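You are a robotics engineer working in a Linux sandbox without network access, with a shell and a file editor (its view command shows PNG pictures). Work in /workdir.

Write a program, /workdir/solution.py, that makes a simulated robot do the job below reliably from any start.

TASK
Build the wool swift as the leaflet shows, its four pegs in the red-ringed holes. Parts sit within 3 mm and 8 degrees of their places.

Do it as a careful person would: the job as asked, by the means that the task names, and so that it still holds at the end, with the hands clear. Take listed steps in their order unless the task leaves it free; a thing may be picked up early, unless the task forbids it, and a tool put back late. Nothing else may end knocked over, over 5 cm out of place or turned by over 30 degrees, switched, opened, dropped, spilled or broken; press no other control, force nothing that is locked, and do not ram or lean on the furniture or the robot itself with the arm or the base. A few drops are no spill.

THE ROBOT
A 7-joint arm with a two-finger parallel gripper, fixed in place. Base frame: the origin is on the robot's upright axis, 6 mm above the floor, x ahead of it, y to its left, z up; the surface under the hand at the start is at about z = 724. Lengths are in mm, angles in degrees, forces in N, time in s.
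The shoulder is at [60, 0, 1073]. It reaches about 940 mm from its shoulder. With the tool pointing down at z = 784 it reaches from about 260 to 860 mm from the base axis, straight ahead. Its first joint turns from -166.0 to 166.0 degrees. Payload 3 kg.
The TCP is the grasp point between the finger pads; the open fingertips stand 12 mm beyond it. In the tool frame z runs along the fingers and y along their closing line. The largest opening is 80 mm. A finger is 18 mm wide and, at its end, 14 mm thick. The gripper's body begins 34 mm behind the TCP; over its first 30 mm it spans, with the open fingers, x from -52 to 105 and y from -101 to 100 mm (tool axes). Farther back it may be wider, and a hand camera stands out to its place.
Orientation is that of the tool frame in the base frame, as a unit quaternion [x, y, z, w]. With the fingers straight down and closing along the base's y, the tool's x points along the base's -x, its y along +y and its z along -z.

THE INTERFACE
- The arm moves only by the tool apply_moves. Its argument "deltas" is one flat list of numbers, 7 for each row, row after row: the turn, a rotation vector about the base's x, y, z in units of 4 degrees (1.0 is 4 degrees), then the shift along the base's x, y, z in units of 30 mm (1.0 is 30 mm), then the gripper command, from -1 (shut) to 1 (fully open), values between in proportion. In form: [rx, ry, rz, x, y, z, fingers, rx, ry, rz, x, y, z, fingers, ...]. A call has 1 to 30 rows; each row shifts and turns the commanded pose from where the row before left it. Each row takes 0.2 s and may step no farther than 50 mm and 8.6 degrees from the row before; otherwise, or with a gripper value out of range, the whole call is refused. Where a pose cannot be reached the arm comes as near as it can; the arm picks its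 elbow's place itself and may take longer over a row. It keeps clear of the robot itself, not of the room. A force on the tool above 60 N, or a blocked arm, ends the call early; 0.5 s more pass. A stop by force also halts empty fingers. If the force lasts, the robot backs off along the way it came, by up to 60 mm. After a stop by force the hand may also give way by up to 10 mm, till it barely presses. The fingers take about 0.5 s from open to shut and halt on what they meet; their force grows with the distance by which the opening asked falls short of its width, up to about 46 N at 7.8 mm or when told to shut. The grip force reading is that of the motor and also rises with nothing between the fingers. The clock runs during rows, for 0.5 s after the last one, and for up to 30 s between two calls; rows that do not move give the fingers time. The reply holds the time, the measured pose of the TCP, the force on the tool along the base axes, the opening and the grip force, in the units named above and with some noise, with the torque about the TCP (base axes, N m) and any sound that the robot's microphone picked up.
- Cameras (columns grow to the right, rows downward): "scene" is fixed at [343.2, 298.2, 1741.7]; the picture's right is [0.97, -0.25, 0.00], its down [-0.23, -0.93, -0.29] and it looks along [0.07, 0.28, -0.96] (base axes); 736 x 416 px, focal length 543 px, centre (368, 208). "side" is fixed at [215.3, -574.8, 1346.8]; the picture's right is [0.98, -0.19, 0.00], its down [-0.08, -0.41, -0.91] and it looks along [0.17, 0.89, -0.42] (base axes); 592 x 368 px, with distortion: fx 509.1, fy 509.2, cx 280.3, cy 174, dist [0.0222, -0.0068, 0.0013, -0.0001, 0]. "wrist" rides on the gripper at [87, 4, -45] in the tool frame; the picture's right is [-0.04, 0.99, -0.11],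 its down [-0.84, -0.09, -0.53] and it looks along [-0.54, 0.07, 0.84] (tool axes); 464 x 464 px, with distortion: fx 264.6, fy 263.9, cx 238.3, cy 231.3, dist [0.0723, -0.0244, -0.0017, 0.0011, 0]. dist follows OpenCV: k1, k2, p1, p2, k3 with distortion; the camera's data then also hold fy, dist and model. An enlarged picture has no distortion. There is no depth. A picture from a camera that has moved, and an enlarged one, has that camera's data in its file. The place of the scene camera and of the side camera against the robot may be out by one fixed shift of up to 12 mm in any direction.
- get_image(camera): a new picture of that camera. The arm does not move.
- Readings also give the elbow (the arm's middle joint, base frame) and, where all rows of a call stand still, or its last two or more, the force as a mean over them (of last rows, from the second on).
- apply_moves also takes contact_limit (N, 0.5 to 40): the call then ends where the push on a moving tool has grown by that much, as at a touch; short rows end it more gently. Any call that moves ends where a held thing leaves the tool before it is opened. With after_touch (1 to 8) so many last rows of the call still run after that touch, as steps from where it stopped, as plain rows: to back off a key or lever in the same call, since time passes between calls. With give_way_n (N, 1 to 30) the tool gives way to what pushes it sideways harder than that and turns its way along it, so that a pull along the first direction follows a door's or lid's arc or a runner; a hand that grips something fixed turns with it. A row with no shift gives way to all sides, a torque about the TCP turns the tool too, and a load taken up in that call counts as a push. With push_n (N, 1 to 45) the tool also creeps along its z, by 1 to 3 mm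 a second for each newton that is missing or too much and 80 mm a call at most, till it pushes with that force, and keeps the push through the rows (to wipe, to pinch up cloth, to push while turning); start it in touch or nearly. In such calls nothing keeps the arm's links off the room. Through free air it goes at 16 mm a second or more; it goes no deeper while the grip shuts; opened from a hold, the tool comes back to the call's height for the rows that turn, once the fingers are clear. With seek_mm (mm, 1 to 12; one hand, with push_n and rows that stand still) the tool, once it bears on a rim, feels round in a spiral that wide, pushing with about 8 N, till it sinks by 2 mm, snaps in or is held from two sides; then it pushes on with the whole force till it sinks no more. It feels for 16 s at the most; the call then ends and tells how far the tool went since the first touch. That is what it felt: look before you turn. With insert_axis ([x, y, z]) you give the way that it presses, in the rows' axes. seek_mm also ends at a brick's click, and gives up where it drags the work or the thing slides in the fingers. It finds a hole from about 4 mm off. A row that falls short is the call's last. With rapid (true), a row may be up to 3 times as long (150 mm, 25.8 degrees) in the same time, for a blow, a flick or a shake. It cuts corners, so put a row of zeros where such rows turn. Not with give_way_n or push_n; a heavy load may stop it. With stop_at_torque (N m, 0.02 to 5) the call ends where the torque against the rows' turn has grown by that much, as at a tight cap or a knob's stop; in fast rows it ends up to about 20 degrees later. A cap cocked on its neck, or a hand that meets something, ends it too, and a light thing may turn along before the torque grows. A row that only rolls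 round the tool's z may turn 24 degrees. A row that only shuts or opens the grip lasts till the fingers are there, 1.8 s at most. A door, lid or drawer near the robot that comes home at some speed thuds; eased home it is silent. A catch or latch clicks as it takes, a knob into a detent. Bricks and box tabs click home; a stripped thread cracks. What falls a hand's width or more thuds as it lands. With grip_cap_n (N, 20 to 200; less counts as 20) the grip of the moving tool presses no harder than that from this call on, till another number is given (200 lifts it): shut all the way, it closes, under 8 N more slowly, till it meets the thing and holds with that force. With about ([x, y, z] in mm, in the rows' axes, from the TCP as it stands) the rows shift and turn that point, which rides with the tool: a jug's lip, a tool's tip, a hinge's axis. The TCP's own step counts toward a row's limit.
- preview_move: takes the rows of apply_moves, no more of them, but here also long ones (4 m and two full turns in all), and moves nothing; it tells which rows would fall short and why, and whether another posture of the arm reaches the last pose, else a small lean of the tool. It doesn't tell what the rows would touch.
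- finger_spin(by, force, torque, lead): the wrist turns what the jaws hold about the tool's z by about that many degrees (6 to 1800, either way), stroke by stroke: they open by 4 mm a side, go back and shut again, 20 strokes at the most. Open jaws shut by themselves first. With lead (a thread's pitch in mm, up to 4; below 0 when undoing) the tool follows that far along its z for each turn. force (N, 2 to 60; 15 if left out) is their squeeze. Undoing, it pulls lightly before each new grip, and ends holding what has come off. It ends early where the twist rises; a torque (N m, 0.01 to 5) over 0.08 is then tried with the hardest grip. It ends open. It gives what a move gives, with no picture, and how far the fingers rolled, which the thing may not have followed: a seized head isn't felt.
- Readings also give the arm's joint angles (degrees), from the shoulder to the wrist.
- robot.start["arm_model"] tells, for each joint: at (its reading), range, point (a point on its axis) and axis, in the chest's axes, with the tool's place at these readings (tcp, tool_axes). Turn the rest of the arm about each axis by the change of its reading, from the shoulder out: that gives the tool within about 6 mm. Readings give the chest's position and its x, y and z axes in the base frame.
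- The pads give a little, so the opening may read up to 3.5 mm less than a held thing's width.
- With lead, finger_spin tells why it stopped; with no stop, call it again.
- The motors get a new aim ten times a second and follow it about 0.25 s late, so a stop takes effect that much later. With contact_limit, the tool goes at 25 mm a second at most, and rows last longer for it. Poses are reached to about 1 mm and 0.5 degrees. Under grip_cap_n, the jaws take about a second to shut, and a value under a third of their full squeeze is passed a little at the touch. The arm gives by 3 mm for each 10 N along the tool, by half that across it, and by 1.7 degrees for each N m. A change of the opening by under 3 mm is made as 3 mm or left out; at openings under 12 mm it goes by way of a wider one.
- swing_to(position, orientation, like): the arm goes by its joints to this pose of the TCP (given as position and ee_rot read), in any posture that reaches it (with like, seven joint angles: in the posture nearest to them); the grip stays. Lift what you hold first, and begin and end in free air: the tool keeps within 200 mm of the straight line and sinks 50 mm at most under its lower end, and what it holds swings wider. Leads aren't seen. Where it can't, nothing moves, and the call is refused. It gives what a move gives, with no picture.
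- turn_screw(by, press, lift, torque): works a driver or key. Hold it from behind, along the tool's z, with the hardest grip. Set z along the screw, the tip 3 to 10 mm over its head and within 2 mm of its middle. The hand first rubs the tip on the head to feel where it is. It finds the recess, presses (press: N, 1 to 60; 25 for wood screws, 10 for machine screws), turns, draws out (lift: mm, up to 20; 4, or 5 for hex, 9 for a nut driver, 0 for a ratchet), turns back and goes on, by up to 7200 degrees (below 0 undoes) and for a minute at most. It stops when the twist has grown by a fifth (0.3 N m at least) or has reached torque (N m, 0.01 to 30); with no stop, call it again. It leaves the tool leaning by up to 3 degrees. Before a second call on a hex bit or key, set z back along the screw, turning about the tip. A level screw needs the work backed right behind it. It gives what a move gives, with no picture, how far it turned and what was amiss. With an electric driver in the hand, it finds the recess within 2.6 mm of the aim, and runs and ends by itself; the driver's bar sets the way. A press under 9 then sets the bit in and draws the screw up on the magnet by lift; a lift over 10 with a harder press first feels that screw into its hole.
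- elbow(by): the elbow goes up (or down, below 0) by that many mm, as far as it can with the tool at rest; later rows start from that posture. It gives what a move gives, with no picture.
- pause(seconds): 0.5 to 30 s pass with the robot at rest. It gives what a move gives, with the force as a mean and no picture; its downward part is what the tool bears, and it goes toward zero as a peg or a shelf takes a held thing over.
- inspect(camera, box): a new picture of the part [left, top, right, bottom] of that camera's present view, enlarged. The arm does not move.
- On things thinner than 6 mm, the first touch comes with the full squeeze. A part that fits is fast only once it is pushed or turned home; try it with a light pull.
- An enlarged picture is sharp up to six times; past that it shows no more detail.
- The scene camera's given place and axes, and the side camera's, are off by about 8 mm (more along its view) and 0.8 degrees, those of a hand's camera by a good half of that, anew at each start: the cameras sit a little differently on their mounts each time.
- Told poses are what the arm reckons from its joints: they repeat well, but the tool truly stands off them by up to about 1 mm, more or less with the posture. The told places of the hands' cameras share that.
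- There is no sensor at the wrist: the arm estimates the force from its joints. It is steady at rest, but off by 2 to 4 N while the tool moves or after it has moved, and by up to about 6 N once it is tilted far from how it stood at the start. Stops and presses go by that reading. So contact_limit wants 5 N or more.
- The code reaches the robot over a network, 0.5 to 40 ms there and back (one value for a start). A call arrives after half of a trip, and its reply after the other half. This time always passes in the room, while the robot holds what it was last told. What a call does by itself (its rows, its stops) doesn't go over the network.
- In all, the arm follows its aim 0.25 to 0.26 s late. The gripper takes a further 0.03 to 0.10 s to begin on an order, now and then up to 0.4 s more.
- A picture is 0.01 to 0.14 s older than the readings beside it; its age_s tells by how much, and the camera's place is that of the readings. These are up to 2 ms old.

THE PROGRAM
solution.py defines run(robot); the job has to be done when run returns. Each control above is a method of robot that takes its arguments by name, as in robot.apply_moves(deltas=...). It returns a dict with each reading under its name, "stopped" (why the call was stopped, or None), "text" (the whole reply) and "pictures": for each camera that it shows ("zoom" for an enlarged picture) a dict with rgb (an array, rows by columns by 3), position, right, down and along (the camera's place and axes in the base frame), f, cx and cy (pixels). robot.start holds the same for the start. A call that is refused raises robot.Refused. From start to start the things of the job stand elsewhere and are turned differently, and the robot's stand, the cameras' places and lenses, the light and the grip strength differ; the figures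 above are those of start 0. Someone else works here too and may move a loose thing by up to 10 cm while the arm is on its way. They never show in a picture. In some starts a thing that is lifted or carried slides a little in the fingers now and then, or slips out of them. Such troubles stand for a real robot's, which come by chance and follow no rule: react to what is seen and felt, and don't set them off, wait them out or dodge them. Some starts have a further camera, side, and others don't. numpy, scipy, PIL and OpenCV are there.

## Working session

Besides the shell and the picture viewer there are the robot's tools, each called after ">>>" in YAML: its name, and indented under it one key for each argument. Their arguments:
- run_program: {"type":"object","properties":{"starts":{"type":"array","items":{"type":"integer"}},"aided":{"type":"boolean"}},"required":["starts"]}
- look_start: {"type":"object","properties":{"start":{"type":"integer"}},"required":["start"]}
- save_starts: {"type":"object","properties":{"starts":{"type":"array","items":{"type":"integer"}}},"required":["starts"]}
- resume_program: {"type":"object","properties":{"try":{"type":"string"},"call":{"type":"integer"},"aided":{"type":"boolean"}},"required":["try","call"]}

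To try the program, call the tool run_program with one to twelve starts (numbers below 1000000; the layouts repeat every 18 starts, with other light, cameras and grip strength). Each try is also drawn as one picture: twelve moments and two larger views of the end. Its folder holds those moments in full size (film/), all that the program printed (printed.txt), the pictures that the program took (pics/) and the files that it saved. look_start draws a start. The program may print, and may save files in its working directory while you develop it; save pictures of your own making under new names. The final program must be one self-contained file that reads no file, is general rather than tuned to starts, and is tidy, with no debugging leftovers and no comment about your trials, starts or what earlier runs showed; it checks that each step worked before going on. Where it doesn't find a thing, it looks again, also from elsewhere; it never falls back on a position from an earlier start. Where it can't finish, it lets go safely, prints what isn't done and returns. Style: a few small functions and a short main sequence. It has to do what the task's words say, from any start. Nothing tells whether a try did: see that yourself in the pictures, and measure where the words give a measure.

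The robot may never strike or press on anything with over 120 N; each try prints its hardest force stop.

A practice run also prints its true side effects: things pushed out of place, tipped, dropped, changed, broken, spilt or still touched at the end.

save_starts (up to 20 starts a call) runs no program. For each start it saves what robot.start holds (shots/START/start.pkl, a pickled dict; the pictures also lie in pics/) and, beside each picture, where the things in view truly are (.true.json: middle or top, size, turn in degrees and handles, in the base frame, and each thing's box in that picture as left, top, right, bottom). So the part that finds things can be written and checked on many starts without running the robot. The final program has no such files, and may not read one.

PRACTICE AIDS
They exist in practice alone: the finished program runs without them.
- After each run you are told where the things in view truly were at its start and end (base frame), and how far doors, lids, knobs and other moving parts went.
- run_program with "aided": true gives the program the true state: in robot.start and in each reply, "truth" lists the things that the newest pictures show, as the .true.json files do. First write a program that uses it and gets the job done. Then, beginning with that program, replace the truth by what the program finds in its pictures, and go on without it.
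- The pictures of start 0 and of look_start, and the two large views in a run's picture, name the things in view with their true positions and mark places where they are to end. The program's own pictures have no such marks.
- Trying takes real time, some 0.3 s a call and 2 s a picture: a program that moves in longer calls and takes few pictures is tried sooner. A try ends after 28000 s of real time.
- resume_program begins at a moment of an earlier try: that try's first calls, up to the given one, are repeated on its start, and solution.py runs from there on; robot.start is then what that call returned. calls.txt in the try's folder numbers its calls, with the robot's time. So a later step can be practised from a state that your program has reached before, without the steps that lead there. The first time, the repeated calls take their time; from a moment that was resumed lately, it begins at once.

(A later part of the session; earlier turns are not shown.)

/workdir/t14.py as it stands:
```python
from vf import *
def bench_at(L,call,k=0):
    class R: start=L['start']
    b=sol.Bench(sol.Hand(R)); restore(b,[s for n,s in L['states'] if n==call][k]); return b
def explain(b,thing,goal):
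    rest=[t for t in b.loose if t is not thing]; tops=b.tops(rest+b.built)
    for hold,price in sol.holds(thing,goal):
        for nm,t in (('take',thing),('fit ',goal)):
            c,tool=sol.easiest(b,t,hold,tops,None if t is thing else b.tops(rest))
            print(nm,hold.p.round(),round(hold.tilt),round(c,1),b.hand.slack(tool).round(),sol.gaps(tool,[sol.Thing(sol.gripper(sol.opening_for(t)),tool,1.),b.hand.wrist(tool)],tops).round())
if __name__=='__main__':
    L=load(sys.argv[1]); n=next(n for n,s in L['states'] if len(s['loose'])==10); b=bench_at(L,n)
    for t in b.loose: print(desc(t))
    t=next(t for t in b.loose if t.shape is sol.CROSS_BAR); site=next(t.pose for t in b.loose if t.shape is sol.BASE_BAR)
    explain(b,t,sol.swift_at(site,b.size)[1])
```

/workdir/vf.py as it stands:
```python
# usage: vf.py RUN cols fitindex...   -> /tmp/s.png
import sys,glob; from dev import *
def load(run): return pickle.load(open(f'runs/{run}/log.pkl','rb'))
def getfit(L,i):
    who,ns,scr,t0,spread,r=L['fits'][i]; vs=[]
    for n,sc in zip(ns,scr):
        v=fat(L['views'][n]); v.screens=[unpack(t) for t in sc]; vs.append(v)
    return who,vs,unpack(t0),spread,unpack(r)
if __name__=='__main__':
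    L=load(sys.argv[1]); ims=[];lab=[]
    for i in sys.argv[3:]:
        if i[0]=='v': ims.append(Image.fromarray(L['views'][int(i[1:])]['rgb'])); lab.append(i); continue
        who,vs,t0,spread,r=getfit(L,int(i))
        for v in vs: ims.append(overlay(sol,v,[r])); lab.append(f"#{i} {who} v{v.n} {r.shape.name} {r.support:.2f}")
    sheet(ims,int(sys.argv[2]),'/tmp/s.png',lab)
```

```bash
cd /workdir && cat src/e_plan.py src/g_run.py
```

```text
# ---------------------------------------------------------------- planning

IMPOSSIBLE = 100
GRIP_DEPTH = {DISC: -3, SPINDLE: 9, PEG: 8}
SLANT_GRIP = {SPINDLE: (11.7, 63.5), PEG: (8, 80), DISC: (4, 14)}
SHARES = np.linspace(-0.36, 0.36, 5)


def shifting_holds(thing):
    """The ways to hold a part that is only to be laid down elsewhere, each with a price; a rod may be taken askew."""
    if thing.shape in LATHS:
        plumb = [(downward([share * thing.shape.length, 0, 17], 0), 2 * abs(share)) for share in SHARES]
    elif thing.lying:
        places = [*product(SHARES, (0, -22, 22, -42, 42)), *[(0, 90)] * (thing.shape is SPINDLE)]
        plumb = [(downward([2 - SLANT_GRIP[thing.shape][0], 0, (0.5 + share) * thing.shape.height * thing.size], 0)
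                  .pitched(-90).spun(spin + askew), 2 * abs(share) + 3 * bool(askew))
                 for share, askew in places for spin in (0, 180)]
    else:
        return holds(thing)
    return sorted(((hold.backed(2 * bool(lean)).pitched(lean), price + abs(lean) / 60)
                   for hold, price in plumb for lean in (0, -20, 25, 45)), key=lambda option: option[1])


def holds(thing):
    """The ways to hold a part for fitting it, as tool poses in its own frame, each with a price."""
    if thing.shape in LATHS:
        return [(downward([offset, 0, 15 + lean / 15], 0).pitched(lean), (offset - 42) / 100 + lean / 60)
                for offset in (42, 56, 70) for lean in (0, 15)]
    if thing.lying:
        above, along = SLANT_GRIP[thing.shape]
        return [(downward([-above, 0, along * thing.size], 0).pitched(lean), 0) for lean in (-45, -38)]
    middle = downward([0, 0, thing.shape.height * thing.size - GRIP_DEPTH[thing.shape]], 0)
    return [(middle.pitched(lean), abs(lean) / 20) for lean in (0, 8, 15, -15, 30)]


def span(thing, tool):
    """How wide a part is between the fingers."""
    shape, askew = thing.shape, abs(tool.R[:, 1] @ thing.pose.R[:, 2])
    return thing.size * min((shape.width + 19 * askew) / np.sqrt(1.001 - askew ** 2), max(shape.width, shape.height))


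def opening_for(thing, tool):
    return min(round(span(thing, tool) + 13), 80)


def worry(margins):
    return np.sum(np.exp(-np.clip(margins, -20, None) / 6) + IMPOSSIBLE * (margins < 1))


def easiest(bench, thing, hold, hand_tops, thing_tops=None):
    """The easiest tool pose that holds the thing this way, by its symmetry, and the worry that it gives."""
    hand, options, hand_tops = bench.hand, [], hand_tops[apart(hand_tops, thing.pose.p) < 260 + 2 * hold.tilt]
    for spin in np.arange(0.0, 360, 360 if thing.lying else 180 if thing.shape in LATHS else 15):
        tool = thing.pose.spun(spin) @ hold
        body = Thing(gripper(opening_for(thing, tool)), tool, 1.0)
        above_table = body.corners()[4:, :, 2].min() - bench.z
        margins = [hand.slack(tool) + 5, gaps(tool, [body, hand.wrist(tool)], hand_tops), [above_table]]
        if thing_tops is not None and (thing.shape in LATHS or thing.lying):
            margins.append(gaps(tool, [thing], thing_tops))
        options.append((worry(np.concatenate(margins)) + hand.awkwardness(tool), tool))
    return min(options, key=lambda option: option[0])


def plan_grasp(bench, thing, loose, built, goal, choices):
    """The worry and the grasp with which a loose part gets to its goal most easily, by one of these holds."""
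    rest = [other for other in loose if other.tag is not thing.tag]
    best, tops, loose_tops = (np.inf, None), bench.tops(rest + built), bench.tops(rest)
    for hold, price in choices:
        if price < best[0]:
            taking, tool = easiest(bench, thing, hold, tops)
            cost = price + taking + easiest(bench, goal, hold, tops, loose_tops)[0]
            best = (cost, tool) if cost < best[0] else best
    return best


def ways_round(thing):
    """A part, and the same turned end for end if it lies on its side and its ends are alike."""
    other = thing.at(Pose(thing.top, thing.pose.R @ turn(180 * X)))
    return [thing, other] if thing.lying and thing.shape is not PEG else [thing]


def plan_step(bench, loose, built, goal, among):
    """The worry, the part among these and the grasp that serve this goal best."""
    options = [(*plan_grasp(bench, way, loose, built, goal, holds(way)), way)
               for thing in among if thing.shape is goal.shape for way in ways_round(thing)]
    cost, tool, thing = min(options, key=lambda option: option[0])
    return cost, thing, tool


def swift_at(site, size):
    """All parts in their places, in the order of the leaflet."""
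    places = [(0, 0, 0), (0, 0, 90), (0, 3, 0), (0, 20, 0), (0, 40, 0), (0, 40, 90)]
    places += [(PEG_HOLES[1], 58 - TENON, yaw) for yaw in (0, 180, 90, 270)]
    return [Thing(shape, site @ level([0, 0, z * size], yaw) @ level([out * size, 0, 0]), size)
            for shape, (out, z, yaw) in zip(PARTS, places)]


def site_worry(bench, site, limit):
    """Goes through the whole job in thought; gives up once the worry passes the limit."""
    loose, built, total = list(bench.loose), [], 0.0
    for goal in swift_at(site, bench.size):
        if goal.shape is BASE_BAR and any(thing.pose is site for thing in loose):
            cost, thing = 0, next(thing for thing in loose if thing.pose is site)
        else:
            cost, thing, _ = plan_step(bench, loose, built, goal, loose)
        if goal.shape in BARS:
            cost += 15 * bench.overhangs(goal)
        loose.remove(thing)
        built.append(goal)
        total += cost
        if total > limit:
            break
    return total


def roomy_sites(bench, count):
    """Places and turns on the table where the bars and arms have most room, well spread out."""
    area = bench.area[np.abs(apart(bench.area, bench.hand.shoulder) - 570) < 130]
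    points, yaws = np.repeat(area, 18, 0), np.tile(np.arange(0.0, 180, 10), len(area))
    room = np.full(len(points), 60.0)
    for k, (half, yaw, above) in enumerate(((135, 0, 0), (135, 90, 0), (195, 0, 32), (195, 90, 32))):
        gone = (BASE_BAR,) if k == 0 else (*BARS, SPINDLE) if above else BARS
        tops = np.vstack([bench.tops([thing for thing in bench.loose if thing.shape not in gone]), bench.edge])
        line = points[:, None] + np.linspace(-half, half, 13)[:, None] * bearing(yaws + yaw)[:, None]
        room = np.minimum(room, cKDTree(tops[tops[:, 2] > bench.z + above - 1, :2]).query(line[..., :2])[0].min(1) - 22)
    room -= np.abs(apart(points, bench.hand.shoulder) - 560) / 10
    sites = []
    for _ in range(count):
        best = room.argmax()
        sites.append(level(points[best], yaws[best]).lifted_to(bench.z))
        room[(apart(points, points[best]) < 35) & (np.abs(wrap(yaws - yaws[best], 180)) < 25)] = -np.inf
    return sites


def choose_site(bench):
    """Where to build: on the base bar as it lies if there is room round it, or else in the easiest place."""
    site = next(thing.pose for thing in bench.loose if thing.shape is BASE_BAR)
    least = site_worry(bench, site, np.inf) - 0.5
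    for other in roomy_sites(bench, 40):
        cost = site_worry(bench, other, least)
        if cost < least:
            site, least = other, cost
    return site


def beds_for(bench, thing):
    """Places to which a part may be shifted: a lath close by, a round part into the open."""
    if thing.shape in LATHS:
        return [level(thing.pose([along, across, 0]), thing.pose.yaw).lifted_to(bench.z)
                for along in range(-120, 121, 60) for across in range(-90, 91, 30)]
    spots = bench.area[np.abs(apart(bench.area, bench.hand.shoulder) - 600) < 160]
    room = cKDTree(np.vstack([bench.tops(), bench.edge])[:, :2]).query(spots[:, :2])[0]
    return [laid_down(thing.shape, level(spot, bench.hand.azimuth(spot) + spin).lifted_to(bench.z), thing.size).pose
            for spot in spots[np.argsort(-room)[:60:10]] for spin in (-60, 60, 120)]


def plan_shift(bench, thing, goal):
    """For a part that cannot be fitted from where it lies: the worry, a better place and the grasp to get it there."""
    options = [(np.inf, thing, None)]
    for bed in map(thing.at, beds_for(bench, thing)):
        if not bench.overhangs(bed):
            cost, tool = plan_grasp(bench, thing, bench.loose, bench.built, bed, shifting_holds(thing))
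            if thing.shape is not DISC:
                cost += plan_grasp(bench, bed, bench.loose, bench.built, goal, holds(bed))[0]
            options.append((cost, bed, tool))
    return min(options, key=lambda option: option[0])


def slides_freely(bench, stack, shift, spin, tops):
    """Whether stacked parts touch nothing and stay on the table while their top lath is shifted and turned."""
    key = top_lath(stack)
    stages = [carried(stack, key, key.pose.moved(t * shift).spun(t * spin)) for t in (1, 0.6, 0.3)]
    return all(gaps(part.pose, [part], tops).min() > 3 and not (part.pose.p[2] < bench.z + 9 and bench.overhangs(part))
               for stage in stages for part in stage)


def ways_to_make_room(bench, thing):
    """Ways to slide a loose lath, or all that is built, away from a part: worry, lath, grasp and new place."""
    for stack in [bench.built] * bool(bench.built) + [[other] for other in bench.loose if other.shape in LATHS]:
        key, rest = top_lath(stack), [other for other in bench.parts() if other not in (*stack, thing)]
        if key is thing or beside(stack, thing.middle, 150):
            continue
        tops = bench.tops([*rest, thing])
        for way, far, spin in product(np.arange(0.0, 360, 30), (20, 60, 110), (0, -30, 30)):
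            if slides_freely(bench, stack, far * bearing(way), spin, tops):
                place = key.pose.moved(far * bearing(way)).spun(spin)
                after = bench.tops(rest + carried(stack, key, place))
                taking = min(price + easiest(bench, thing, hold, after)[0] for hold, price in shifting_holds(thing))
                cost, tool = plan_grasp(bench, key, [*rest, thing], [], key.at(place), holds(key))
                yield taking + cost + far / 100 + abs(spin) / 100, key, tool, place


# ---------------------------------------------------------------- the job

TRIES_PER_STEP = 14


@contextmanager
def weathering(bench):
    """Reports a setback or a refused move and lets the program go on."""
    try:
        yield
    except (Setback, bench.hand.robot.Refused) as setback:
        print(f"Setback: {setback}")


def fetch(bench):
    """Takes the part for the next step into the hand, unless it sits in its place already."""
    if bench.missing():
        take_stock(bench)
    at_hand = [thing for thing in bench.loose if thing.shape is PARTS[len(bench.built)]]
    if not at_hand or (bench.missing() and not bench.built):
        raise Setback("not found: " + ", ".join(shape.name for shape in bench.missing()))
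    if not bench.built:
        bench.site = choose_site(bench)
    goal = place_of(bench, len(bench.built))
    nearest = min(at_hand, key=lambda thing: misfit(thing, goal))
    if misfit(nearest, goal) < 1.5:
        bench.forget(nearest)
        bench.built.append(goal)
    else:
        take(bench, goal)


def work(bench):
    """Works at the next step of the leaflet."""
    hand = bench.hand
    if hand.wound > 60 or hand.fell_short:
        bench.rise()
    if bench.astray:
        find_swift(bench)
    if not hand.held:
        fetch(bench)
    if hand.held and bench.shifting:
        put_down(bench)
    elif hand.held:
        fit_in(bench)


def start_afresh(bench):
    """Empties the hand and forgets where the loose parts are, so that all is looked at anew."""
    if bench.hand.held:
        put_down(bench)
    bench.rise()
    if len(bench.built) == 1:
        bench.built = []
    bench.loose, bench.astray = [], bool(bench.built)


def withdraw(bench):
    """Sets down whatever is still held and takes the hand up, clear of everything."""
    hand = bench.hand
    with weathering(bench):
        if hand.held:
            put_down(bench)
    with weathering(bench):
        if hand.held:
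            hand.push(hand.pose.lifted_to(bench.z + 12), 3, contact_limit=7)
            let_go(hand, hand.held.at(hand.pose @ hand.held.pose))
    with weathering(bench):
        bench.rise()


def build(bench):
    """Goes through the leaflet's steps, trying each anew after a setback, and checks the whole at the end."""
    tries = Counter()
    while (step := len(bench.built)) < len(PARTS):
        tries[step] += 1
        if tries[step] > TRIES_PER_STEP:
            return
        with weathering(bench):
            if tries[step] % 5 == 0:
                start_afresh(bench)
            work(bench)
    with weathering(bench):
        centre_arms(bench)


def run(robot):
    bench = Bench(Hand(robot))
    build(bench)
    withdraw(bench)
    undone = [shape.name for shape in PARTS[len(bench.built):]]
    print("Not fitted: " + ", ".join(undone) if undone else "The wool swift is built.")
```

```bash
cd /workdir && cat src/f_work.py; cat dev.py; cat sm.sh; cat lg.sh
```

```text
# ---------------------------------------------------------------- taking parts

SEEN = 0.45


def sight(bench, thing, tool):
    """Looks at a loose part from above its grasp and notes just where it is."""
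    if thing.lying:
        ahead = bench.hand.azimuth(thing.middle) + 30
        tool = downward(thing.middle, ahead + wrap(heading(thing.pose.R[:, 2]) - ahead, 180))
    bench.travel(bench.stand(tool.moved((110 if thing.shape in LATHS else 60) * Z)))
    bench.hand.grip(80)
    seen = fit([bench.look(thing.points(), 25)], thing, thing.play(3, 0.2, 1))
    bench.forget(thing)
    if seen.support < (SEEN / 2 if thing.lying else SEEN):
        raise Setback(f"the {thing.shape.name} is not where it was")
    bench.loose.append(seen)
    return seen


def fit_ends(view, part, spread):
    """A fit whose support counts the spindle's two ends as much as its sides, which fit wherever it has slid to."""
    part = fit([view], part, spread)
    if part.shape is not SPINDLE or not part.support:
        return part
    strength, jacobian, _ = measure([view], part, 2)
    ends = np.average(nearest_edges(strength)[1], weights=unit(jacobian[:, :3])[:, 2] ** 2)
    return replace(part, support=(part.support + ends) / 2)


def fit_held(view):
    """Fits the held part: it lies about as it did, unless it has clearly slid down or swung between the pads."""
    fingers, thing = view.screens
    seen = fit_ends(view, thing, [2, 0.5, 1.5, 0.3, 1, 0.3] if thing.shape in LATHS else [1.5, 0.5, 1.5, 0.3, 0.3, 0])
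    swing = 1.2 if fingers.pose.tilt > 40 else 0.2
    spreads = {SPINDLE: [0.5, 0.5, 3, swing, swing, 0], PEG: [1, 0.5, 4, 1.5, 4, 0], DISC: [5, 0.5, 4, 3, 5, 0]}
    poses = [thing.pose.moved(-drop * Z) for drop in (1, 8, 16) if seen.support < 0.8]
    slid = [fit_ends(view, replace(thing, pose=pose, pivot=level(pose.inv()(fingers.pose.p))),
                     spreads.get(thing.shape, [6, 0.5, 4, 0.5, 6, 0.5])) for pose in poses]
    return max([seen, *slid], key=lambda part: part.support + 0.08 * (part is seen))


def regard_held(bench):
    """Sees how an upright part lies in the fingers."""
    hand = bench.hand
    if hand.held.at(hand.pose @ hand.held.pose).lying:
        return
    points = hand.pose(hand.held.points())
    view = hand.look(points[apart(points, hand.pose(35 * X)) < 70])
    seen = fit_held(view)
    if seen.support >= SEEN:
        hand.held = hand.held.at(view.screens[0].pose.inv() @ seen.pose)
    elif not bench.shifting:
        bench.shifting = True
        raise Setback(f"the {seen.shape.name} does not lie in the fingers as it should")


def clasp(bench, thing, tool):
    """Brings the fingers down round a part and shuts them on it."""
    hand = bench.hand
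    hand.grip(opening_for(thing, tool))
    bench.travel(tool.moved(35 * unit(Z - tool.R[2, 1] * tool.R[:, 1])))
    bench.forget(thing)
    hand.move(tool, 4, contact_limit=10)
    hand.grip(0)
    if not 0.6 * thing.shape.width - 1 < hand.width < span(thing, tool) + 2:
        let_go(hand, thing)
        raise Setback(f"the fingers missed the {thing.shape.name}")


def let_go(hand, thing):
    hand.held = None
    hand.grip(opening_for(thing, hand.pose))
    hand.move(hand.pose.moved(40 * Z), 8)


def slide(bench, lath, tool, place):
    """Takes hold of a lath, slides it towards a place and lets go; tells where it got to."""
    hand, goal = bench.hand, place @ lath.pose.inv() @ tool
    clasp(bench, lath, tool)
    hand.push(goal, 5, contact_limit=15)
    if not hand.stopped:
        hand.settle(goal)
    moved = lath.at(hand.pose @ tool.inv() @ lath.pose)
    let_go(hand, lath)
    return moved


def make_room(bench, thing):
    """Slides aside what keeps the hand from a part."""
    cost, lath, tool, place = min(ways_to_make_room(bench, thing), key=lambda way: way[0], default=[np.inf] * 4)
    bench.forget(thing)
    if cost >= IMPOSSIBLE:
        raise Setback(f"there is no room to take and fit the {thing.shape.name}")
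    bench.astray = lath in bench.built
    moved = slide(bench, lath, tool, place)
    if bench.astray:
        bench.follow(lath, moved)


def grasp(bench, thing, tool):
    """Shuts the fingers on a loose part and lifts it."""
    hand = bench.hand
    clasp(bench, thing, tool)
    spin = 0 if thing.shape in LATHS or thing.lying else heading(tool.R[:, 1] @ thing.pose.R) - 90
    inside = replace(thing, pose=hand.pose.inv() @ thing.pose.spun(spin), sunk=-1.0)
    hand.held = inside.at(inside.pose.moved(-inside.middle[1] * Y))
    hand.move(tool.moved(30 * Z), 6, contact_limit=20)


def take(bench, goal):
    """Picks up the part that is to go to the goal, or to a better place first if it lies awkwardly or may lean."""
    seen = sight(bench, *plan_step(bench, bench.loose, bench.built, goal, bench.loose)[1:])
    cost, bench.home, tool = plan_step(bench, bench.loose, bench.built, goal, [seen])
    hemmed_in = not beside([seen], bench.tops(set(bench.parts()) - {seen}), 10).all()
    bench.shifting = (seen.lying and hemmed_in) or (cost >= IMPOSSIBLE and (seen.lying or seen.shape in LATHS))
    if bench.shifting:
        cost, bench.home, tool = plan_shift(bench, seen, goal)
    if cost < IMPOSSIBLE:
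        grasp(bench, seen if bench.shifting else bench.home, tool)
    else:
        make_room(bench, seen)


# ---------------------------------------------------------------- fitting parts

ENTRY = {BASE_BAR: 2, CROSS_BAR: 20, SPINDLE: 17, DISC: 51, LOWER_ARM: 31, UPPER_ARM: 31, PEG: TENON}
BEARERS = ((), (0,), (0, 1), (0, 1), (0, 1), (4,), (4,), (4,), (5,), (5,))
PROBES = np.vstack([np.zeros(3), 1.8 * bearing(np.arange(0.0, 360, 72)), 4 * bearing(np.arange(20.0, 360, 40))])


def place_of(bench, index):
    """Where the part of this step belongs, by what is built; the arms are free to turn."""
    anchor = bench.built[4 if index > 4 else 0].pose if bench.built else bench.site
    return swift_at(anchor.lifted_to(bench.z), bench.size)[index]


def ringed_hole(views, arm, side):
    """The middle of the red-ringed hole at one end of an arm, as a distance along it."""
    def greenness_round(at):
        ring = arm.points(circle(9, arm.shape.height, side * at))
        tones = [sample(view.green, view.project(ring[None])[0])[0][view.sees(ring, 3, arm.tag)] for view in views]
        return np.concatenate([*tones, [0.0]]).mean()
    return side * min(PEG_HOLES, key=greenness_round)


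def refit(bench, views, bearers):
    """Finds built laths again in new pictures; of two crossed ones, each tells the shift across it."""
    for index in bearers:
        thing = bench.built[index]
        seen = fit(views, thing, [3 * (len(bearers) == 1), 3, 0.3, 0.2, 0.2, 1.5])
        if seen.support >= SEEN:
            bench.follow(thing, seen)
        elif index == bearers[0] or len(measure(views, thing, 1)[0]) > 40:
            bench.astray = True
            raise Setback(f"the {thing.shape.name} is not where it was put")


def seat(bench, views, index):
    """Where the part of this step belongs, by the pictures of the laths that bear it, and where it enters."""
    refit(bench, views, BEARERS[index])
    bearer, goal = bench.built[BEARERS[index][0]], place_of(bench, index)
    if goal.shape is PEG:
        side = np.sign(bearer.pose.inv()(goal.pose.p)[0])
        goal = goal.at(bearer.pose @ level(bench.size * np.array([ringed_hole(views, bearer, side), 0, 18 - TENON])))
    if goal.shape in (DISC, LOWER_ARM):
        leaning = fit(views, bench.built[2], [0.7, 0.7, 0, 2, 2, 0])
        if leaning.support >= SEEN:
            return goal, leaning.top - goal.pose.p
    return goal, ENTRY[goal.shape] * bench.size * Z


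def from_both_sides(bench, tool, point):
    views = []
    for side in (-65, 65):
        bench.travel(bench.stand(tool.stepped([-20, side, 0, 0, 0, 0])))
        views.append(bench.look(point, 80))
    return views


def tool_for(bench, goal):
    """The tool pose that puts the held part at the goal."""
    return easiest(bench, goal, bench.hand.held.pose.inv(), bench.tops(), bench.tops(bench.loose))[1]


def lower(bench, goal, entry):
    """Lowers the held part to the goal, feeling round if it catches; `entry` leads from there to where it enters."""
    hand = bench.hand
    bench.travel(bench.stand(tool_for(bench, goal).moved(entry + 16 * Z)))
    regard_held(bench)
    tool = tool_for(bench, goal)
    for probe in PROBES:
        hand.move(tool.moved(probe + entry + 4 * Z), 10)
        hand.settle(tool.moved(probe + entry))
        hand.push(tool.moved(probe / 2 - (0 if goal.shape is PEG or goal.lying else 1.5) * Z), 2, contact_limit=7)
        if hand.pose.p[2] < tool.p[2] + 4:
            hand.settle(tool.moved(probe / 2))
            return let_go(hand, goal)
        hand.move(hand.pose.lifted_to(tool.p[2] + entry[2] + 8), 5)
    raise Setback(f"the {goal.shape.name} did not go in")


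def put_down(bench):
    """Sets the held part down in the place that was noted for it; what may roll or tip is looked for anew."""
    lower(bench, bench.home, max(bench.home.sunk + 2, 2) * Z)
    if not bench.home.lying:
        bench.loose.append(bench.home)


def check_part(bench, views, index):
    """Sees whether the newest part sits in its place; if not, it counts as loose again."""
    thing = bench.built[index]
    with suppress(Setback):
        refit(bench, views, BEARERS[index])
        thing = bench.built[index]
        seen = fit(views, thing, [2, 2, 2, 1.5, 1.5, 1.5 if thing.shape in LATHS else 0])
        if seen.support >= SEEN and not index:
            return bench.follow(thing, seen)
        if seen.support >= SEEN and misfit(seen, thing) <= 2.5:
            return
        bench.loose += [seen] * (seen.support >= SEEN)
    del bench.built[index]
    raise Setback(f"the {thing.shape.name} does not sit in its place")


def fit_in(bench):
    """Looks at the held part's seat, lowers the part into it, and looks whether it sits right."""
    hand, index = bench.hand, len(bench.built)
    goal, entry = place_of(bench, index), ENTRY[PARTS[index]] * bench.size * Z
    regard_held(bench)
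    if index:
        tool = tool_for(bench, goal).moved(entry + 20 * Z)
        goal, entry = seat(bench, from_both_sides(bench, tool, goal.pose.p + entry / 2), index)
    lower(bench, goal, entry)
    bench.built.append(goal)
    hand.grip(80)
    check_part(bench, from_both_sides(bench, hand.pose.backed(40), goal.middle), index)


def find_swift(bench):
    """Looks for what is built so far from high up, after it was not where it had been."""
    key = top_lath(bench.built)
    views = bench.look_from(key.top, [(spin, (0, side, 280), 350) for spin, side in ((-40, 90), (40, -90))])
    points = grid(key.pose.p, 400, 4, key.top[2] - 8)
    strips = lath_strips(greenness(views, points) < WOOD_TONE, points, key.shape, key.size, 5)
    moves = [(strip.p - key.pose.p, wrap(strip.yaw - key.pose.yaw, 180)) for _, strip in strips]
    guesses = [key.at(key.pose.moved(shift * [1, 1, 0]).spun(spin))
               for shift, spin in moves if apart(shift, 0) < 130 and abs(spin) < 45]
    plain = replace(key.shape, rims=key.shape.rims[1:])
    seen = best_fit(views, [replace(guess, shape=plain) for guess in (key, *guesses)], [8, 5, 0, 0, 0, 2])
    if seen.support < SEEN:
        raise Setback("what was built is not to be found")
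    bench.follow(key, seen)
    bench.astray = False


def off_centre(bench):
    """The way from the middle of the arms to the middle of the foot, as seen from three sides."""
    views = bench.look_from(bench.built[3].top, ROUND_ABOUT, bench.built[3:])
    refit(bench, views, (4,))
    middle = bench.built[0].pose
    guesses = [Thing(FOOT, middle.spun(spin), bench.size) for spin in range(0, 90, 6)]
    foot = narrow_down(views, guesses, [2, 2, 0.3, 0, 0, 2])
    if foot.support < SEEN:
        raise Setback("the foot is not to be seen under the arms")
    return (foot.pose.p - middle.p) * [1, 1, 0]


def centre_arms(bench):
    """The spindle has play in its holes; if the arms have come to sit off the middle, slides them back."""
    for _ in range(3):
        way = off_centre(bench)
        arm = top_lath(bench.built)
        place = arm.pose.moved(way)
        cost, tool = plan_grasp(bench, arm, [], bench.built, arm.at(place), holds(arm))
        if np.linalg.norm(way) < 1.6 or cost >= IMPOSSIBLE:
            return
        bench.follow(arm, slide(bench, arm, tool, place))
        bench.hand.grip(80)
"""dev wrapper: records all calls and replies; draws fits"""
import sys,pickle,os,time,traceback,numpy as np
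sys.path.insert(0,'/workdir')
import sol
from dbg import *
np.set_printoptions(precision=2,suppress=True,linewidth=200)
KNOWN={'time_s','position','ee_rot','force','ft_torque','width','gripper_force','joint angles','elbow','chest position','chest axes',"joints allow a turn about the tool's z of",'truth','mean force'}
KEEP=[]
class Rec:
    def __init__(s,robot):
        s.r=robot; s.start=robot.start; s.Refused=robot.Refused; s.n=0; s.truth=robot.start.get('truth'); s.cmd=np.array(robot.start['position'])
    def __getattr__(s,name):
        def call(**k):
            a=getattr(s.r,name)(**k); s.n+=1
            if a.get('truth'): s.truth=a['truth']
            if name=='apply_moves':
                s.cmd=s.cmd+np.reshape(k['deltas'],(-1,7))[:,3:6].sum(0)*30
                if a['stopped']: s.cmd=np.array(a['position'])
            if name not in('inspect','get_image'):
                o={x:y for x,y in k.items() if x!='deltas'}; a_st=(a['stopped'] or '')[:70]
                print(f"      [{s.n}] t={a.get('time_s')} {name[:5]} {o or ''} n={len(k.get('deltas',[]))//7} p={a.get('position')} e={np.round(a['position']-s.cmd,1)} F={a.get('force')} w={a.get('width')} j={np.round(a.get('joint angles',[])).astype(int).tolist()}",('STOP '+a_st) if a_st else '', [l[:200] for l in a['text'].split('\n') if l.split(':')[0] not in KNOWN and not (a_st and l.startswith(a_st))] or '')
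            return a
        return call
def desc(t): return f"{t.shape.name} p={t.pose.p} yaw={t.pose.yaw:.1f} tilt={t.pose.tilt:.1f} sup={t.support:.2f}"
def slim(v):
    return dict(rgb=v.rgb,position=v.told.p,right=v.told.R[:,0],down=v.told.R[:,1],along=v.told.R[:,2],f=v.f,cx=v.centre[0]+.5,cy=v.centre[1]+.5,fix=v.fix.copy(),screens=[pack(t) for t in v.screens],n=v.n)
def pack(t):
    KEEP.append(t.tag)
    return (t.shape.name if t.shape in sol.PARTS else t.shape.solids,t.pose.p,t.pose.R,t.size,t.sunk,t.support,id(t.tag))
def unpack(d):
    sh=next(s for s in sol.PARTS if s.name==d[0]) if isinstance(d[0],str) else sol.Shape('gripper',d[0])
    return sol.Thing(sh,sol.Pose(d[1],d[2]),*d[3:6],TAGS.setdefault(d[6],object()) if len(d)>6 else object())
def fat(d,fix=None):
    v=sol.View(d,d['fix'] if fix is None else fix,[unpack(t) for t in d['screens']]); v.n=d['n']; return v
def state(b):
    d=dict(b.__dict__); h=d.pop('hand'); d['loose']=[pack(t) for t in b.loose]; d['built']=[pack(t) for t in b.built]; d['home']=b.home and pack(b.home); d['site']=b.site and (b.site.p,b.site.R)
    d['_hand']=(h.fix.copy(),h.opening,h.held and pack(h.held)); return d
def restore(b,d):
    d=dict(d); fix,op,held=d.pop('_hand'); b.__dict__.update(d); b.loose=[unpack(t) for t in d['loose']]; b.built=[unpack(t) for t in d['built']]
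    b.home=d.get('home') and unpack(d['home']); b.site=d.get('site') and sol.Pose(*d['site'])
    b.hand.fix[:]=fix; b.hand.opening=op; b.hand.held=held and unpack(held)
TAGS={}; MIS=[]; OFF=[]
LOG=dict(views={},fits=[],states=[])
def instrument(rec):
    look0=sol.Hand.look
    def look(self,*a,**k):
        v=look0(self,*a,**k); v.n=rec.n; LOG['views'][v.n]=slim(v); return v
    sol.Hand.look=look
    fit0=sol.fit
    def fit(views,thing,spread):
        r=fit0(views,thing,spread); who=sys._getframe(1).f_code.co_name
        if who in('<genexpr>','best_fit','narrow_down_'): who=sys._getframe(3).f_code.co_name if who=='<genexpr>' and sys._getframe(2).f_code.co_name=='best_fit' else who
        if who!='calibrate' and sys._getframe(2).f_code.co_name!='calibrate':
            LOG['fits'].append((who,[v.n for v in views],[[pack(t) for t in v.screens] for v in views],pack(thing),list(spread),pack(r)))
            ch=thing.pose.inv()@r.pose
            if who!='narrow_down' or r.support>.5: print(f"   fit#{len(LOG['fits'])-1} {who} {[v.n for v in views]} {desc(r)} d={ch.p} {sol.rotvec(ch.R)}")
        return r
    sol.fit=fit
    co0=sol.calibrate
    def calibrate(views,thing):
        r=co0(views,thing); print('   CAL',desc(r),'size',round(r.size,4),'fix',views[0].fix); return r
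    sol.calibrate=calibrate
    oc0=sol.off_centre
    def off_centre(b):
        r=oc0(b); print('OFF',r); OFF.append(round(float(np.linalg.norm(r)),1)); return r
    sol.off_centre=off_centre
    mf0=sol.misfit
    def misfit(a,b):
        r=mf0(a,b)
        if sys._getframe(1).f_code.co_name in('check_part','review'): print('      misfit',round(r,2)); MIS.append(round(float(r),1))
        return r
    sol.misfit=misfit
def save(): pickle.dump(LOG,open('log.pkl','wb'))

def overview(b):
    """dev only: ends with a picture that shows the swift, so that true places are told"""
    h=b.hand
    try:
        c=b.built[0].pose.p if b.built else np.array([400,400,b.z])
        b.look_from(c,[(0,(-150,0,420),500)]); b.hand.robot.get_image(camera='wrist')
    except Exception as e: print('overview failed',e)
def drive(robot,resume=None,hook=None):
    import builtins,io
    out=sys.stdout; sys.stdout=open('log.txt','w'); SUM=[]
    rec=Rec(robot); instrument(rec)
    if resume:
        import glob
        L=pickle.load(open(glob.glob(f'/workdir/runs/{resume[0]}/log.pkl')[0],'rb')); rec.n=resume[1]
        rec.start={**L['start'],**{k:v for k,v in robot.start.items() if k!='pictures'}}
    LOG['start']={k:v for k,v in rec.start.items() if k!='truth'} if not resume else L['start']
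    if resume:
        now=rec.start; rec.start=L['start']; hand=sol.Hand(rec); hand.note(now); hand.aim=hand.pose
    else: hand=sol.Hand(rec)
    b=sol.Bench(hand)
    if resume: restore(b,dict(L['states'])[resume[1]]); hand.last_held=hand.pose.p
    cs=sol.choose_site
    def choose_site(bench):
        LOG['states'].append((rec.n,state(b))); t0=time.time(); r=cs(bench); print('SITE',r.p,r.yaw,sol.site_worry(bench,r,np.inf),time.time()-t0)
        plan_picture(sol,b,sol.swift_at(r,b.size)).save('plan.png'); return r
    sol.choose_site=choose_site
    w0=sol.work
    def work(bench):
        print(f'== call {rec.n}: step {len(b.built)} {sol.PARTS[len(b.built)].name}'); LOG['states'].append((rec.n,state(b)))
        try: w0(bench)
        except (sol.Setback,robot.Refused) as e: SUM.append(f'{rec.n}:'+str(e).replace('the ','').replace(' out of fingers','')[:60]); raise
    sol.work=work
    sol.Hand=lambda r:hand; sol.Bench=lambda h:b
    if hook: hook(rec,b)
    try: sol.run(rec)
    except Exception: traceback.print_exc(file=sys.stdout); SUM.append(traceback.format_exc()[-500:])
    LOG['states'].append((rec.n,state(b))); n=rec.n; overview(b); save(); print('END built',len(b.built),'cpu',time.process_time())
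    sys.stdout.close(); sys.stdout=out; print('built',len(b.built),'misfit',max(MIS,default=0),'off',OFF,'|',' | '.join(SUM))

def dropper(chance,seed=0):
    """dev only: lets a carried part fall at a random moment; chance maps part name to probability"""
    def hook(rec,b):
        rng=np.random.default_rng(seed+int(rec.start['pictures']['wrist']['rgb'].sum())); h=b.hand; send0=h.send; st=dict(tag=None,left=None,done=set())
        def send(rows,**o):
            if h.held and h.held.tag is not st['tag']:
                st['tag']=h.held.tag; k=len(b.built)
                st['left']=rng.uniform(15,400) if k not in st['done'] and rng.random()<chance.get(h.held.shape.name,0) else None
            if h.held and st['left'] is not None:
                cum=np.cumsum([np.linalg.norm(r[3:])*30 for r in rows])
                if cum[-1]>st['left']:
                    i=int(np.searchsorted(cum,st['left'])); st['left']=None; st['done'].add(len(b.built)); w=(h.width+9)/40-1
                    rr=[np.r_[r,-1] for r in rows[:i]]+[np.r_[r,w] for r in (list(rows[i:i+2])+[np.zeros(6)]*2)[:3]]
                    if len(rr)>30: rec.apply_moves(deltas=[float(x) for r in rr[:5] for x in r]); rr=rr[5:]
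                    a=rec.apply_moves(deltas=[float(x) for r in rr for x in r]); print('DROP',h.held.shape.name,a['position'])
                    h.note(a); h.aim=h.pose; return send0([np.zeros(6)]*2)
                st['left']-=cum[-1]
            return send0(rows,**o)
        h.send=send
    return hook
#!/bin/bash
# summary of runs: sm.sh 014
for d in /workdir/runs/$1*; do echo "## $(basename $d): $(grep -c . $d/calls.txt) calls; $(grep 'CAL' $d/log.txt | sed 's/.*sup=/sup=/' | tr '\n' ' ') $(grep SITE $d/log.txt | cut -c1-70| tr '\n' ' ')"; echo "   misfit: $(grep misfit $d/log.txt | awk '{printf "%s ",$2}')"; grep -E 'Setback|Error|Traceback|END' $d/log.txt | cut -c1-150 | uniq -c | sed 's/^ */   /'; done
#!/bin/bash
# lg.sh RUN from to : log lines between two call numbers
f=$(ls /workdir/runs/$1/log.txt /workdir/runs/$1/printed.txt 2>/dev/null | head -1)
awk -v a=$2 -v b=$3 'match($0,/^      \[[0-9]+\]/){n=substr($0,8,RLENGTH-8)+0} n>=a&&n<=b' $f | sed -E 's/ e=\[[^]]*\]//; s/ +/ /g; s/stopped in row/row/; s/the force on the tool changed by.*/force/; s/t=[0-9.]+ //' | { if [ -z "$4" ]; then sed 's/ j=\[[^]]*\]//'; else cat; fi; } | cut -c1-200
```

```bash
cd /workdir && cat t18.py; cat t33.py; cat ed.py; ./sm.sh 046 | head -90
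```

```text
from t14 import *
import multiprocessing as mp
def one(a):
    s,lo,hi=a.split(':'); L=load(s); seen=set(); out=[s]
    for i,f in enumerate(L['fits']):
        if f[0] in('lying_rods','find_standing') and tuple(f[1]) not in seen and int(lo)<f[1][0]<int(hi):
            seen.add(tuple(f[1])); who,vs,t0,sp,r=getfit(L,i)
            n=max(n for n,_ in L['states'] if n<f[1][0]); b=bench_at(L,n,-1)
            c=vs[1].pose; ray=c.R@np.r_[(vs[1].extent/2-vs[1].centre)/vs[1].f,1]; spot=c.p+ray*(b.z+48-c.p[2])/ray[2]
            R=list(sol.lying_rods(b,vs,spot))
            if R: out.append(f"  {f[1]} {[x.name for x in b.missing()]} "+' ; '.join(f"{(r.middle-[0,0,b.z]).round(1)} {r.support:.2f}" for r in R))
    return '\n'.join(out)
with mp.Pool(2) as p: print('\n'.join(p.map(one,sys.argv[1:])))
import sys; from vf import *
# the view that shows a point best: RUN:x,y  or RUN:name (last found)
ims=[];lab=[]
for a in sys.argv[2:]:
    s,q=a.split(':'); L=load(s); z=L['states'][-1][1]['z']
    if q[0].isalpha():
        t=[unpack(f[5]) for f in L['fits'] if f[0]=='sight' and f[5][0].startswith(q)][-1]; p=t.middle; print(s,desc(t),p,sol.heading(t.pose.R[:,2]))
    else: p=np.r_[[float(x) for x in q.split(',')],z+5]
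    best=None
    for n in sorted(L['views'])[-45:]:
        d=L['views'][n]; loc=np.array([(p-d['position'])@d[k] for k in('right','down','along')]); px=loc[:2]/loc[2]*d['f']+[d['cx'],d['cy']]
        sc=-np.abs(px-232).max()/150-abs(np.log(d['f']/loc[2]/2.2))
        if loc[2]>0 and (best is None or sc>best[0]): best=(sc,n)
    ims.append(Image.fromarray(L['views'][best[1]]['rgb'])); lab.append(f'{s} v{best[1]}')
sheet(ims,int(sys.argv[1]),'/tmp/s.png',lab)
def sub(f,a,b):
    f=f if '.' in f else __import__('glob').glob(f'/workdir/src/{f}_*.py')[0]
    s=open(f).read(); assert s.count(a)==1,(f,a,s.count(a)); open(f,'w').write(s.replace(a,b))
def cut(f,a,b,new):
    f=f if '.' in f else __import__('glob').glob(f'/workdir/src/{f}_*.py')[0]
    s=open(f).read(); i=s.index(a); j=s.index(b,i) if b else len(s); open(f,'w').write(s[:i]+new+s[j:])
## 046_start52: 915 calls; sup=0.99 size 1.0191 fix [ 0.7  -2.44 11.16 -0.09 -0.34  0.45]  SITE [500.  479.9 737.3] 9.999999999999998 4.262948136753897 103.31891 
   misfit: 0.8 0.33 0.59 
   1 Setback: the spindle slipped out of the fingers
   1 Setback: the fingers missed the spindle
   1 Setback: the lower arm slipped out of the fingers
   6 Setback: not found: lower arm
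   1 Setback: the lower arm did not go in
   1 END built 4 cpu 269.780502452
## 046_start53: 826 calls; sup=0.94 size 1.0571 fix [ 2.04  2.75 -3.29 -0.07 -0.18 -0.37]  SITE [503.27 309.13 735.35] 106.72399011026731 6.116452678690284 55.59 
   misfit: 0.98 0.55 0.62 0.74 0.92 0.83 0.5 0.42 0.36 
   2 Setback: the cross bar slipped out of the fingers
   1 Setback: the spindle slipped out of the fingers
   1 Setback: the arm did not get to [543. 321. 752.] (stopped in row 5: the force on the tool changed by as much as was asked; the commanded pose now lies
   1 Setback: the lower arm slipped out of the fingers
   1 END built 10 cpu 185.800009221
## 046_start54: 681 calls; sup=0.93 size 0.9805 fix [ 0.13  0.58  4.98  0.29 -0.21  0.18]  SITE [377.13 530.17 724.37] 121.55793243477522 4.520008939680446 86.25 
   misfit: 0.41 0.5 0.75 0.55 0.59 0.38 0.22 0.7 0.36 
   1 Setback: the cross bar slipped out of the fingers
   2 Setback: the spindle slipped out of the fingers
   1 Setback: there is no room to take and fit the spindle
   1 Setback: the spacer disc slipped out of the fingers
   1 Setback: the lower arm slipped out of the fingers
   1 Setback: the upper arm slipped out of the fingers
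   1 END built 10 cpu 141.564156401
## 046_start55: 416 calls; sup=0.98 size 0.9835 fix [-1.28  3.13 -0.59  0.07  0.04  0.08]  SITE [353.04 507.24 728.64] 127.78753594759252 4.641898092167916 90.94 
   misfit: 0.65 0.65 0.61 0.77 0.67 0.5 0.52 0.62 0.54 
   1 Setback: the spindle slipped out of the fingers
   1 END built 10 cpu 83.230248089
## 046_start56: 786 calls; sup=0.97 size 0.9389 fix [-5.03  5.15 -6.36  0.03  0.07 -0.22]  SITE [400.  559.9 727.6] 170.0 4.3246976848497924 78.06068754196167 
   misfit: 0.61 
   1 Setback: the spindle has shifted in the fingers
   1 Setback: the spindle slipped out of the fingers
   4 Setback: the fingers missed the spindle
   1 Setback: the arm did not get to [ 739.  159. 1316.] (None)
   1 END built 2 cpu 277.739365373
## 046_start57: 515 calls; sup=0.98 size 0.9929 fix [ -0.48  -1.24 -10.54   0.27   0.23  -0.7 ]  SITE [435.33 385.22 723.53] 161.21781590964633 6.63070184274839 71.545 
   misfit: 0.44 0.34 
   1 Setback: the spindle slipped out of the fingers
   1 Setback: the spacer disc slipped out of the fingers
   3 Setback: there is no room to take and fit the spacer disc
   1 Setback: the arm did not get to [ 445.  297. 1024.] (stopped in row 6: the force on the tool passed its limit at 71 N (the readings are from after the
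   4 Setback: there is no room to take and fit the spacer disc
   1 END built 3 cpu 134.329056539
## 046_start58: 815 calls; sup=0.93 size 0.9886 fix [ 1.94 -0.34  6.66  0.15 -0.11 -0.16]  SITE [380.  579.9 723.6] 109.99999999999999 4.224264323278473 96.31221 
   misfit: 0.34 2.94 1.03 0.53 0.61 0.59 0.68 0.49 0.27 
   1 Setback: the spindle slipped out of the fingers
   1 Setback: the spindle does not sit in its place
   1 Setback: the spindle has shifted in the fingers
   1 Setback: the spacer disc slipped out of the fingers
   1 Setback: the lower arm slipped out of the fingers
   1 Setback: the peg slipped out of the fingers
   1 Setback: the peg is not where it was
   1 END built 10 cpu 176.772771769
## 046_start59: 410 calls; sup=0.98 size 0.966 fix [ 4.5   0.57 -0.92  0.04 -0.36 -0.65]  SITE [719.9 -80.  736.2] 130.0 5.62931055423776 51.57288885116577 
   misfit: 0.41 0.18 0.47 0.21 0.39 1.04 0.74 0.67 0.47 
   1 Setback: the cross bar slipped out of the fingers
   1 Setback: the spacer disc slipped out of the fingers
   1 END built 10 cpu 82.261811322
## 046_start60: 677 calls; sup=0.98 size 0.9881 fix [-2.61  6.49 -0.73  0.08  0.28 -0.15]  SITE [382.47 515.32 736.91] 48.526018047419086 5.08732949076655 87.937 
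   misfit: 0.48 0.46 0.31 0.63 0.53 0.37 0.18 0.49 0.34 
   1 Setback: the cross bar slipped out of the fingers
   2 Setback: the spindle slipped out of the fingers
   2 Setback: the peg slipped out of the fingers
   1 END built 10 cpu 161.473889256
## 046_start61: 388 calls; sup=0.98 size 0.9317 fix [ 1.24  3.73 -5.54  0.04  0.17 -0.07]  SITE [369.36 482.73 732.29] 34.59291511332455 5.057638541016902 86.962 
   misfit: 0.86 0.49 0.49 0.69 0.23 0.51 0.18 0.38 0.59 
   1 Setback: the spacer disc slipped out of the fingers
   1 Setback: the lower arm slipped out of the fingers
   1 END built 10 cpu 70.76382416
## 046_start62: 613 calls; sup=0.91 size 0.9863 fix [-4.05  0.83  2.31 -0.66  0.07 -0.07]  SITE [239.9 620.  734.4] 109.99999999999999 5.081580660340747 80.29511 
   misfit: 0.36 0.44 0.88 0.64 0.63 0.42 0.65 0.51 0.42 
   1 Setback: the spindle slipped out of the fingers
   1 Setback: the lower arm slipped out of the fingers
   1 END built 10 cpu 122.502593538
## 046_start63: 442 calls; sup=0.95 size 0.9798 fix [ 1.24  0.81  0.54 -0.07  0.14 -0.09]  SITE [659.8 -20.1 735.8] 130.0 6.170562454895818 99.84946608543396 
   misfit: 0.59 0.43 0.61 0.98 0.28 0.45 0.63 0.42 0.41 
   1 Setback: the spindle slipped out of the fingers
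   1 END built 10 cpu 93.395598249
```

```bash
cd /workdir && python t18.py 046_start56:136:330 2>&1 | tail -30; ./lg.sh 046_start56 130 330 | grep -E 'Setback|sight|DROP|==' ; python t33.py 2 046_start56:spindle
```

```text
046_start56
  [193, 195, 197] ['spindle'] [425.9 507.4   3.7] 0.63
  [199, 201, 203] ['spindle'] [417.3 501.7   3.8] 0.59
  [205, 207, 209] ['spindle'] [412.2 497.2   3.8] 0.53
  [255, 257, 259] ['spindle'] [505.3 570.9   3.8] 0.54
  [261, 263, 265] ['spindle'] [421.6 698.8   3.8] 0.56
  [267, 269, 271] ['spindle'] [509.2 571.6   3.8] 0.55 ; [429.2 504.2   3.8] 0.50
  [273, 275, 277] ['spindle'] [509.2 571.3   3.8] 0.56 ; [429.7 511.5   3.8] 0.53
  [279, 281, 283] ['spindle'] [506.9 572.3   3.7] 0.74
  [285, 287, 289] ['spindle'] [402.4 704.1   3.8] 0.70
  [291, 293, 295] ['spindle'] [416.2 700.3   3.8] 0.56
  [297, 299, 301] ['spindle'] [434.9 511.6   3.7] 0.67 ; [462.2 577.1   3.8] 0.60
  [303, 305, 307] ['spindle'] [430.9 500.3   3.8] 0.63 ; [404.2 458.    3.8] 0.51
  [309, 311, 313] ['spindle'] [425.  508.1   3.8] 0.63 ; [506.2 577.4   3.8] 0.56
  [327, 329, 331] ['spindle'] [506.7 571.3   3.8] 0.55
Setback: the spindle has shifted in the fingers
== call 132: step 2 spindle
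DROP spindle [465.5, 569.3, 826.2]
Setback: the spindle slipped out of the fingers
== call 136: step 2 spindle
 fit#128 sight [223] spindle p=[411.15 482.47 750.72] yaw=48.6 tilsup=0.59 d=[-0. -2.88 0.54] [-0.69 0. -0. ]
Setback: the fingers missed the spindle
== call 229: step 2 spindle
046_start56 spindle p=[245.61 711.82 731.34] yaw=-16.4 tilt=90.0 sup=0.32 [276.69 719.11 731.34] 13.19209111780641/workdir/t33.py:12: RuntimeWarning: invalid value encountered in log
  sc=-np.abs(px-232).max()/150-abs(np.log(d['f']/loc[2]/2.2))
```

```bash
cd /workdir && python t16.py 3 046_start56:v279,v281,v283,v285,v287,v289,v297,v299,v301; cat t16.py; cat t14.py | head -40
```

```text
import sys; from vf import *
ims=[];lab=[]
for a in sys.argv[2:]:
    s,i=a.split(':'); L=load(s)
    for j in i.split(','):
        if j[0]=='v': ims.append(Image.fromarray(L['views'][int(j[1:])]['rgb'])); lab.append(s+j); continue
        who,vs,t0,spread,r=getfit(L,int(j))
        for v in vs: ims.append(overlay(sol,v,[r])); lab.append(f"{s} #{j} {who} v{v.n} {r.shape.name} {r.support:.2f}")
sheet(ims,int(sys.argv[1]),'/tmp/s.png',lab)
from vf import *
def bench_at(L,call,k=0):
    class R: start=L['start']
    b=sol.Bench(sol.Hand(R)); restore(b,[s for n,s in L['states'] if n==call][k]); return b
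def explain(b,thing,goal):
    rest=[t for t in b.loose if t is not thing]; tops=b.tops(rest+b.built)
    for hold,price in sol.holds(thing,goal):
        for nm,t in (('take',thing),('fit ',goal)):
            c,tool=sol.easiest(b,t,hold,tops,None if t is thing else b.tops(rest))
            print(nm,hold.p.round(),round(hold.tilt),round(c,1),b.hand.slack(tool).round(),sol.gaps(tool,[sol.Thing(sol.gripper(sol.opening_for(t)),tool,1.),b.hand.wrist(tool)],tops).round())
if __name__=='__main__':
    L=load(sys.argv[1]); n=next(n for n,s in L['states'] if len(s['loose'])==10); b=bench_at(L,n)
    for t in b.loose: print(desc(t))
    t=next(t for t in b.loose if t.shape is sol.CROSS_BAR); site=next(t.pose for t in b.loose if t.shape is sol.BASE_BAR)
    explain(b,t,sol.swift_at(site,b.size)[1])
```

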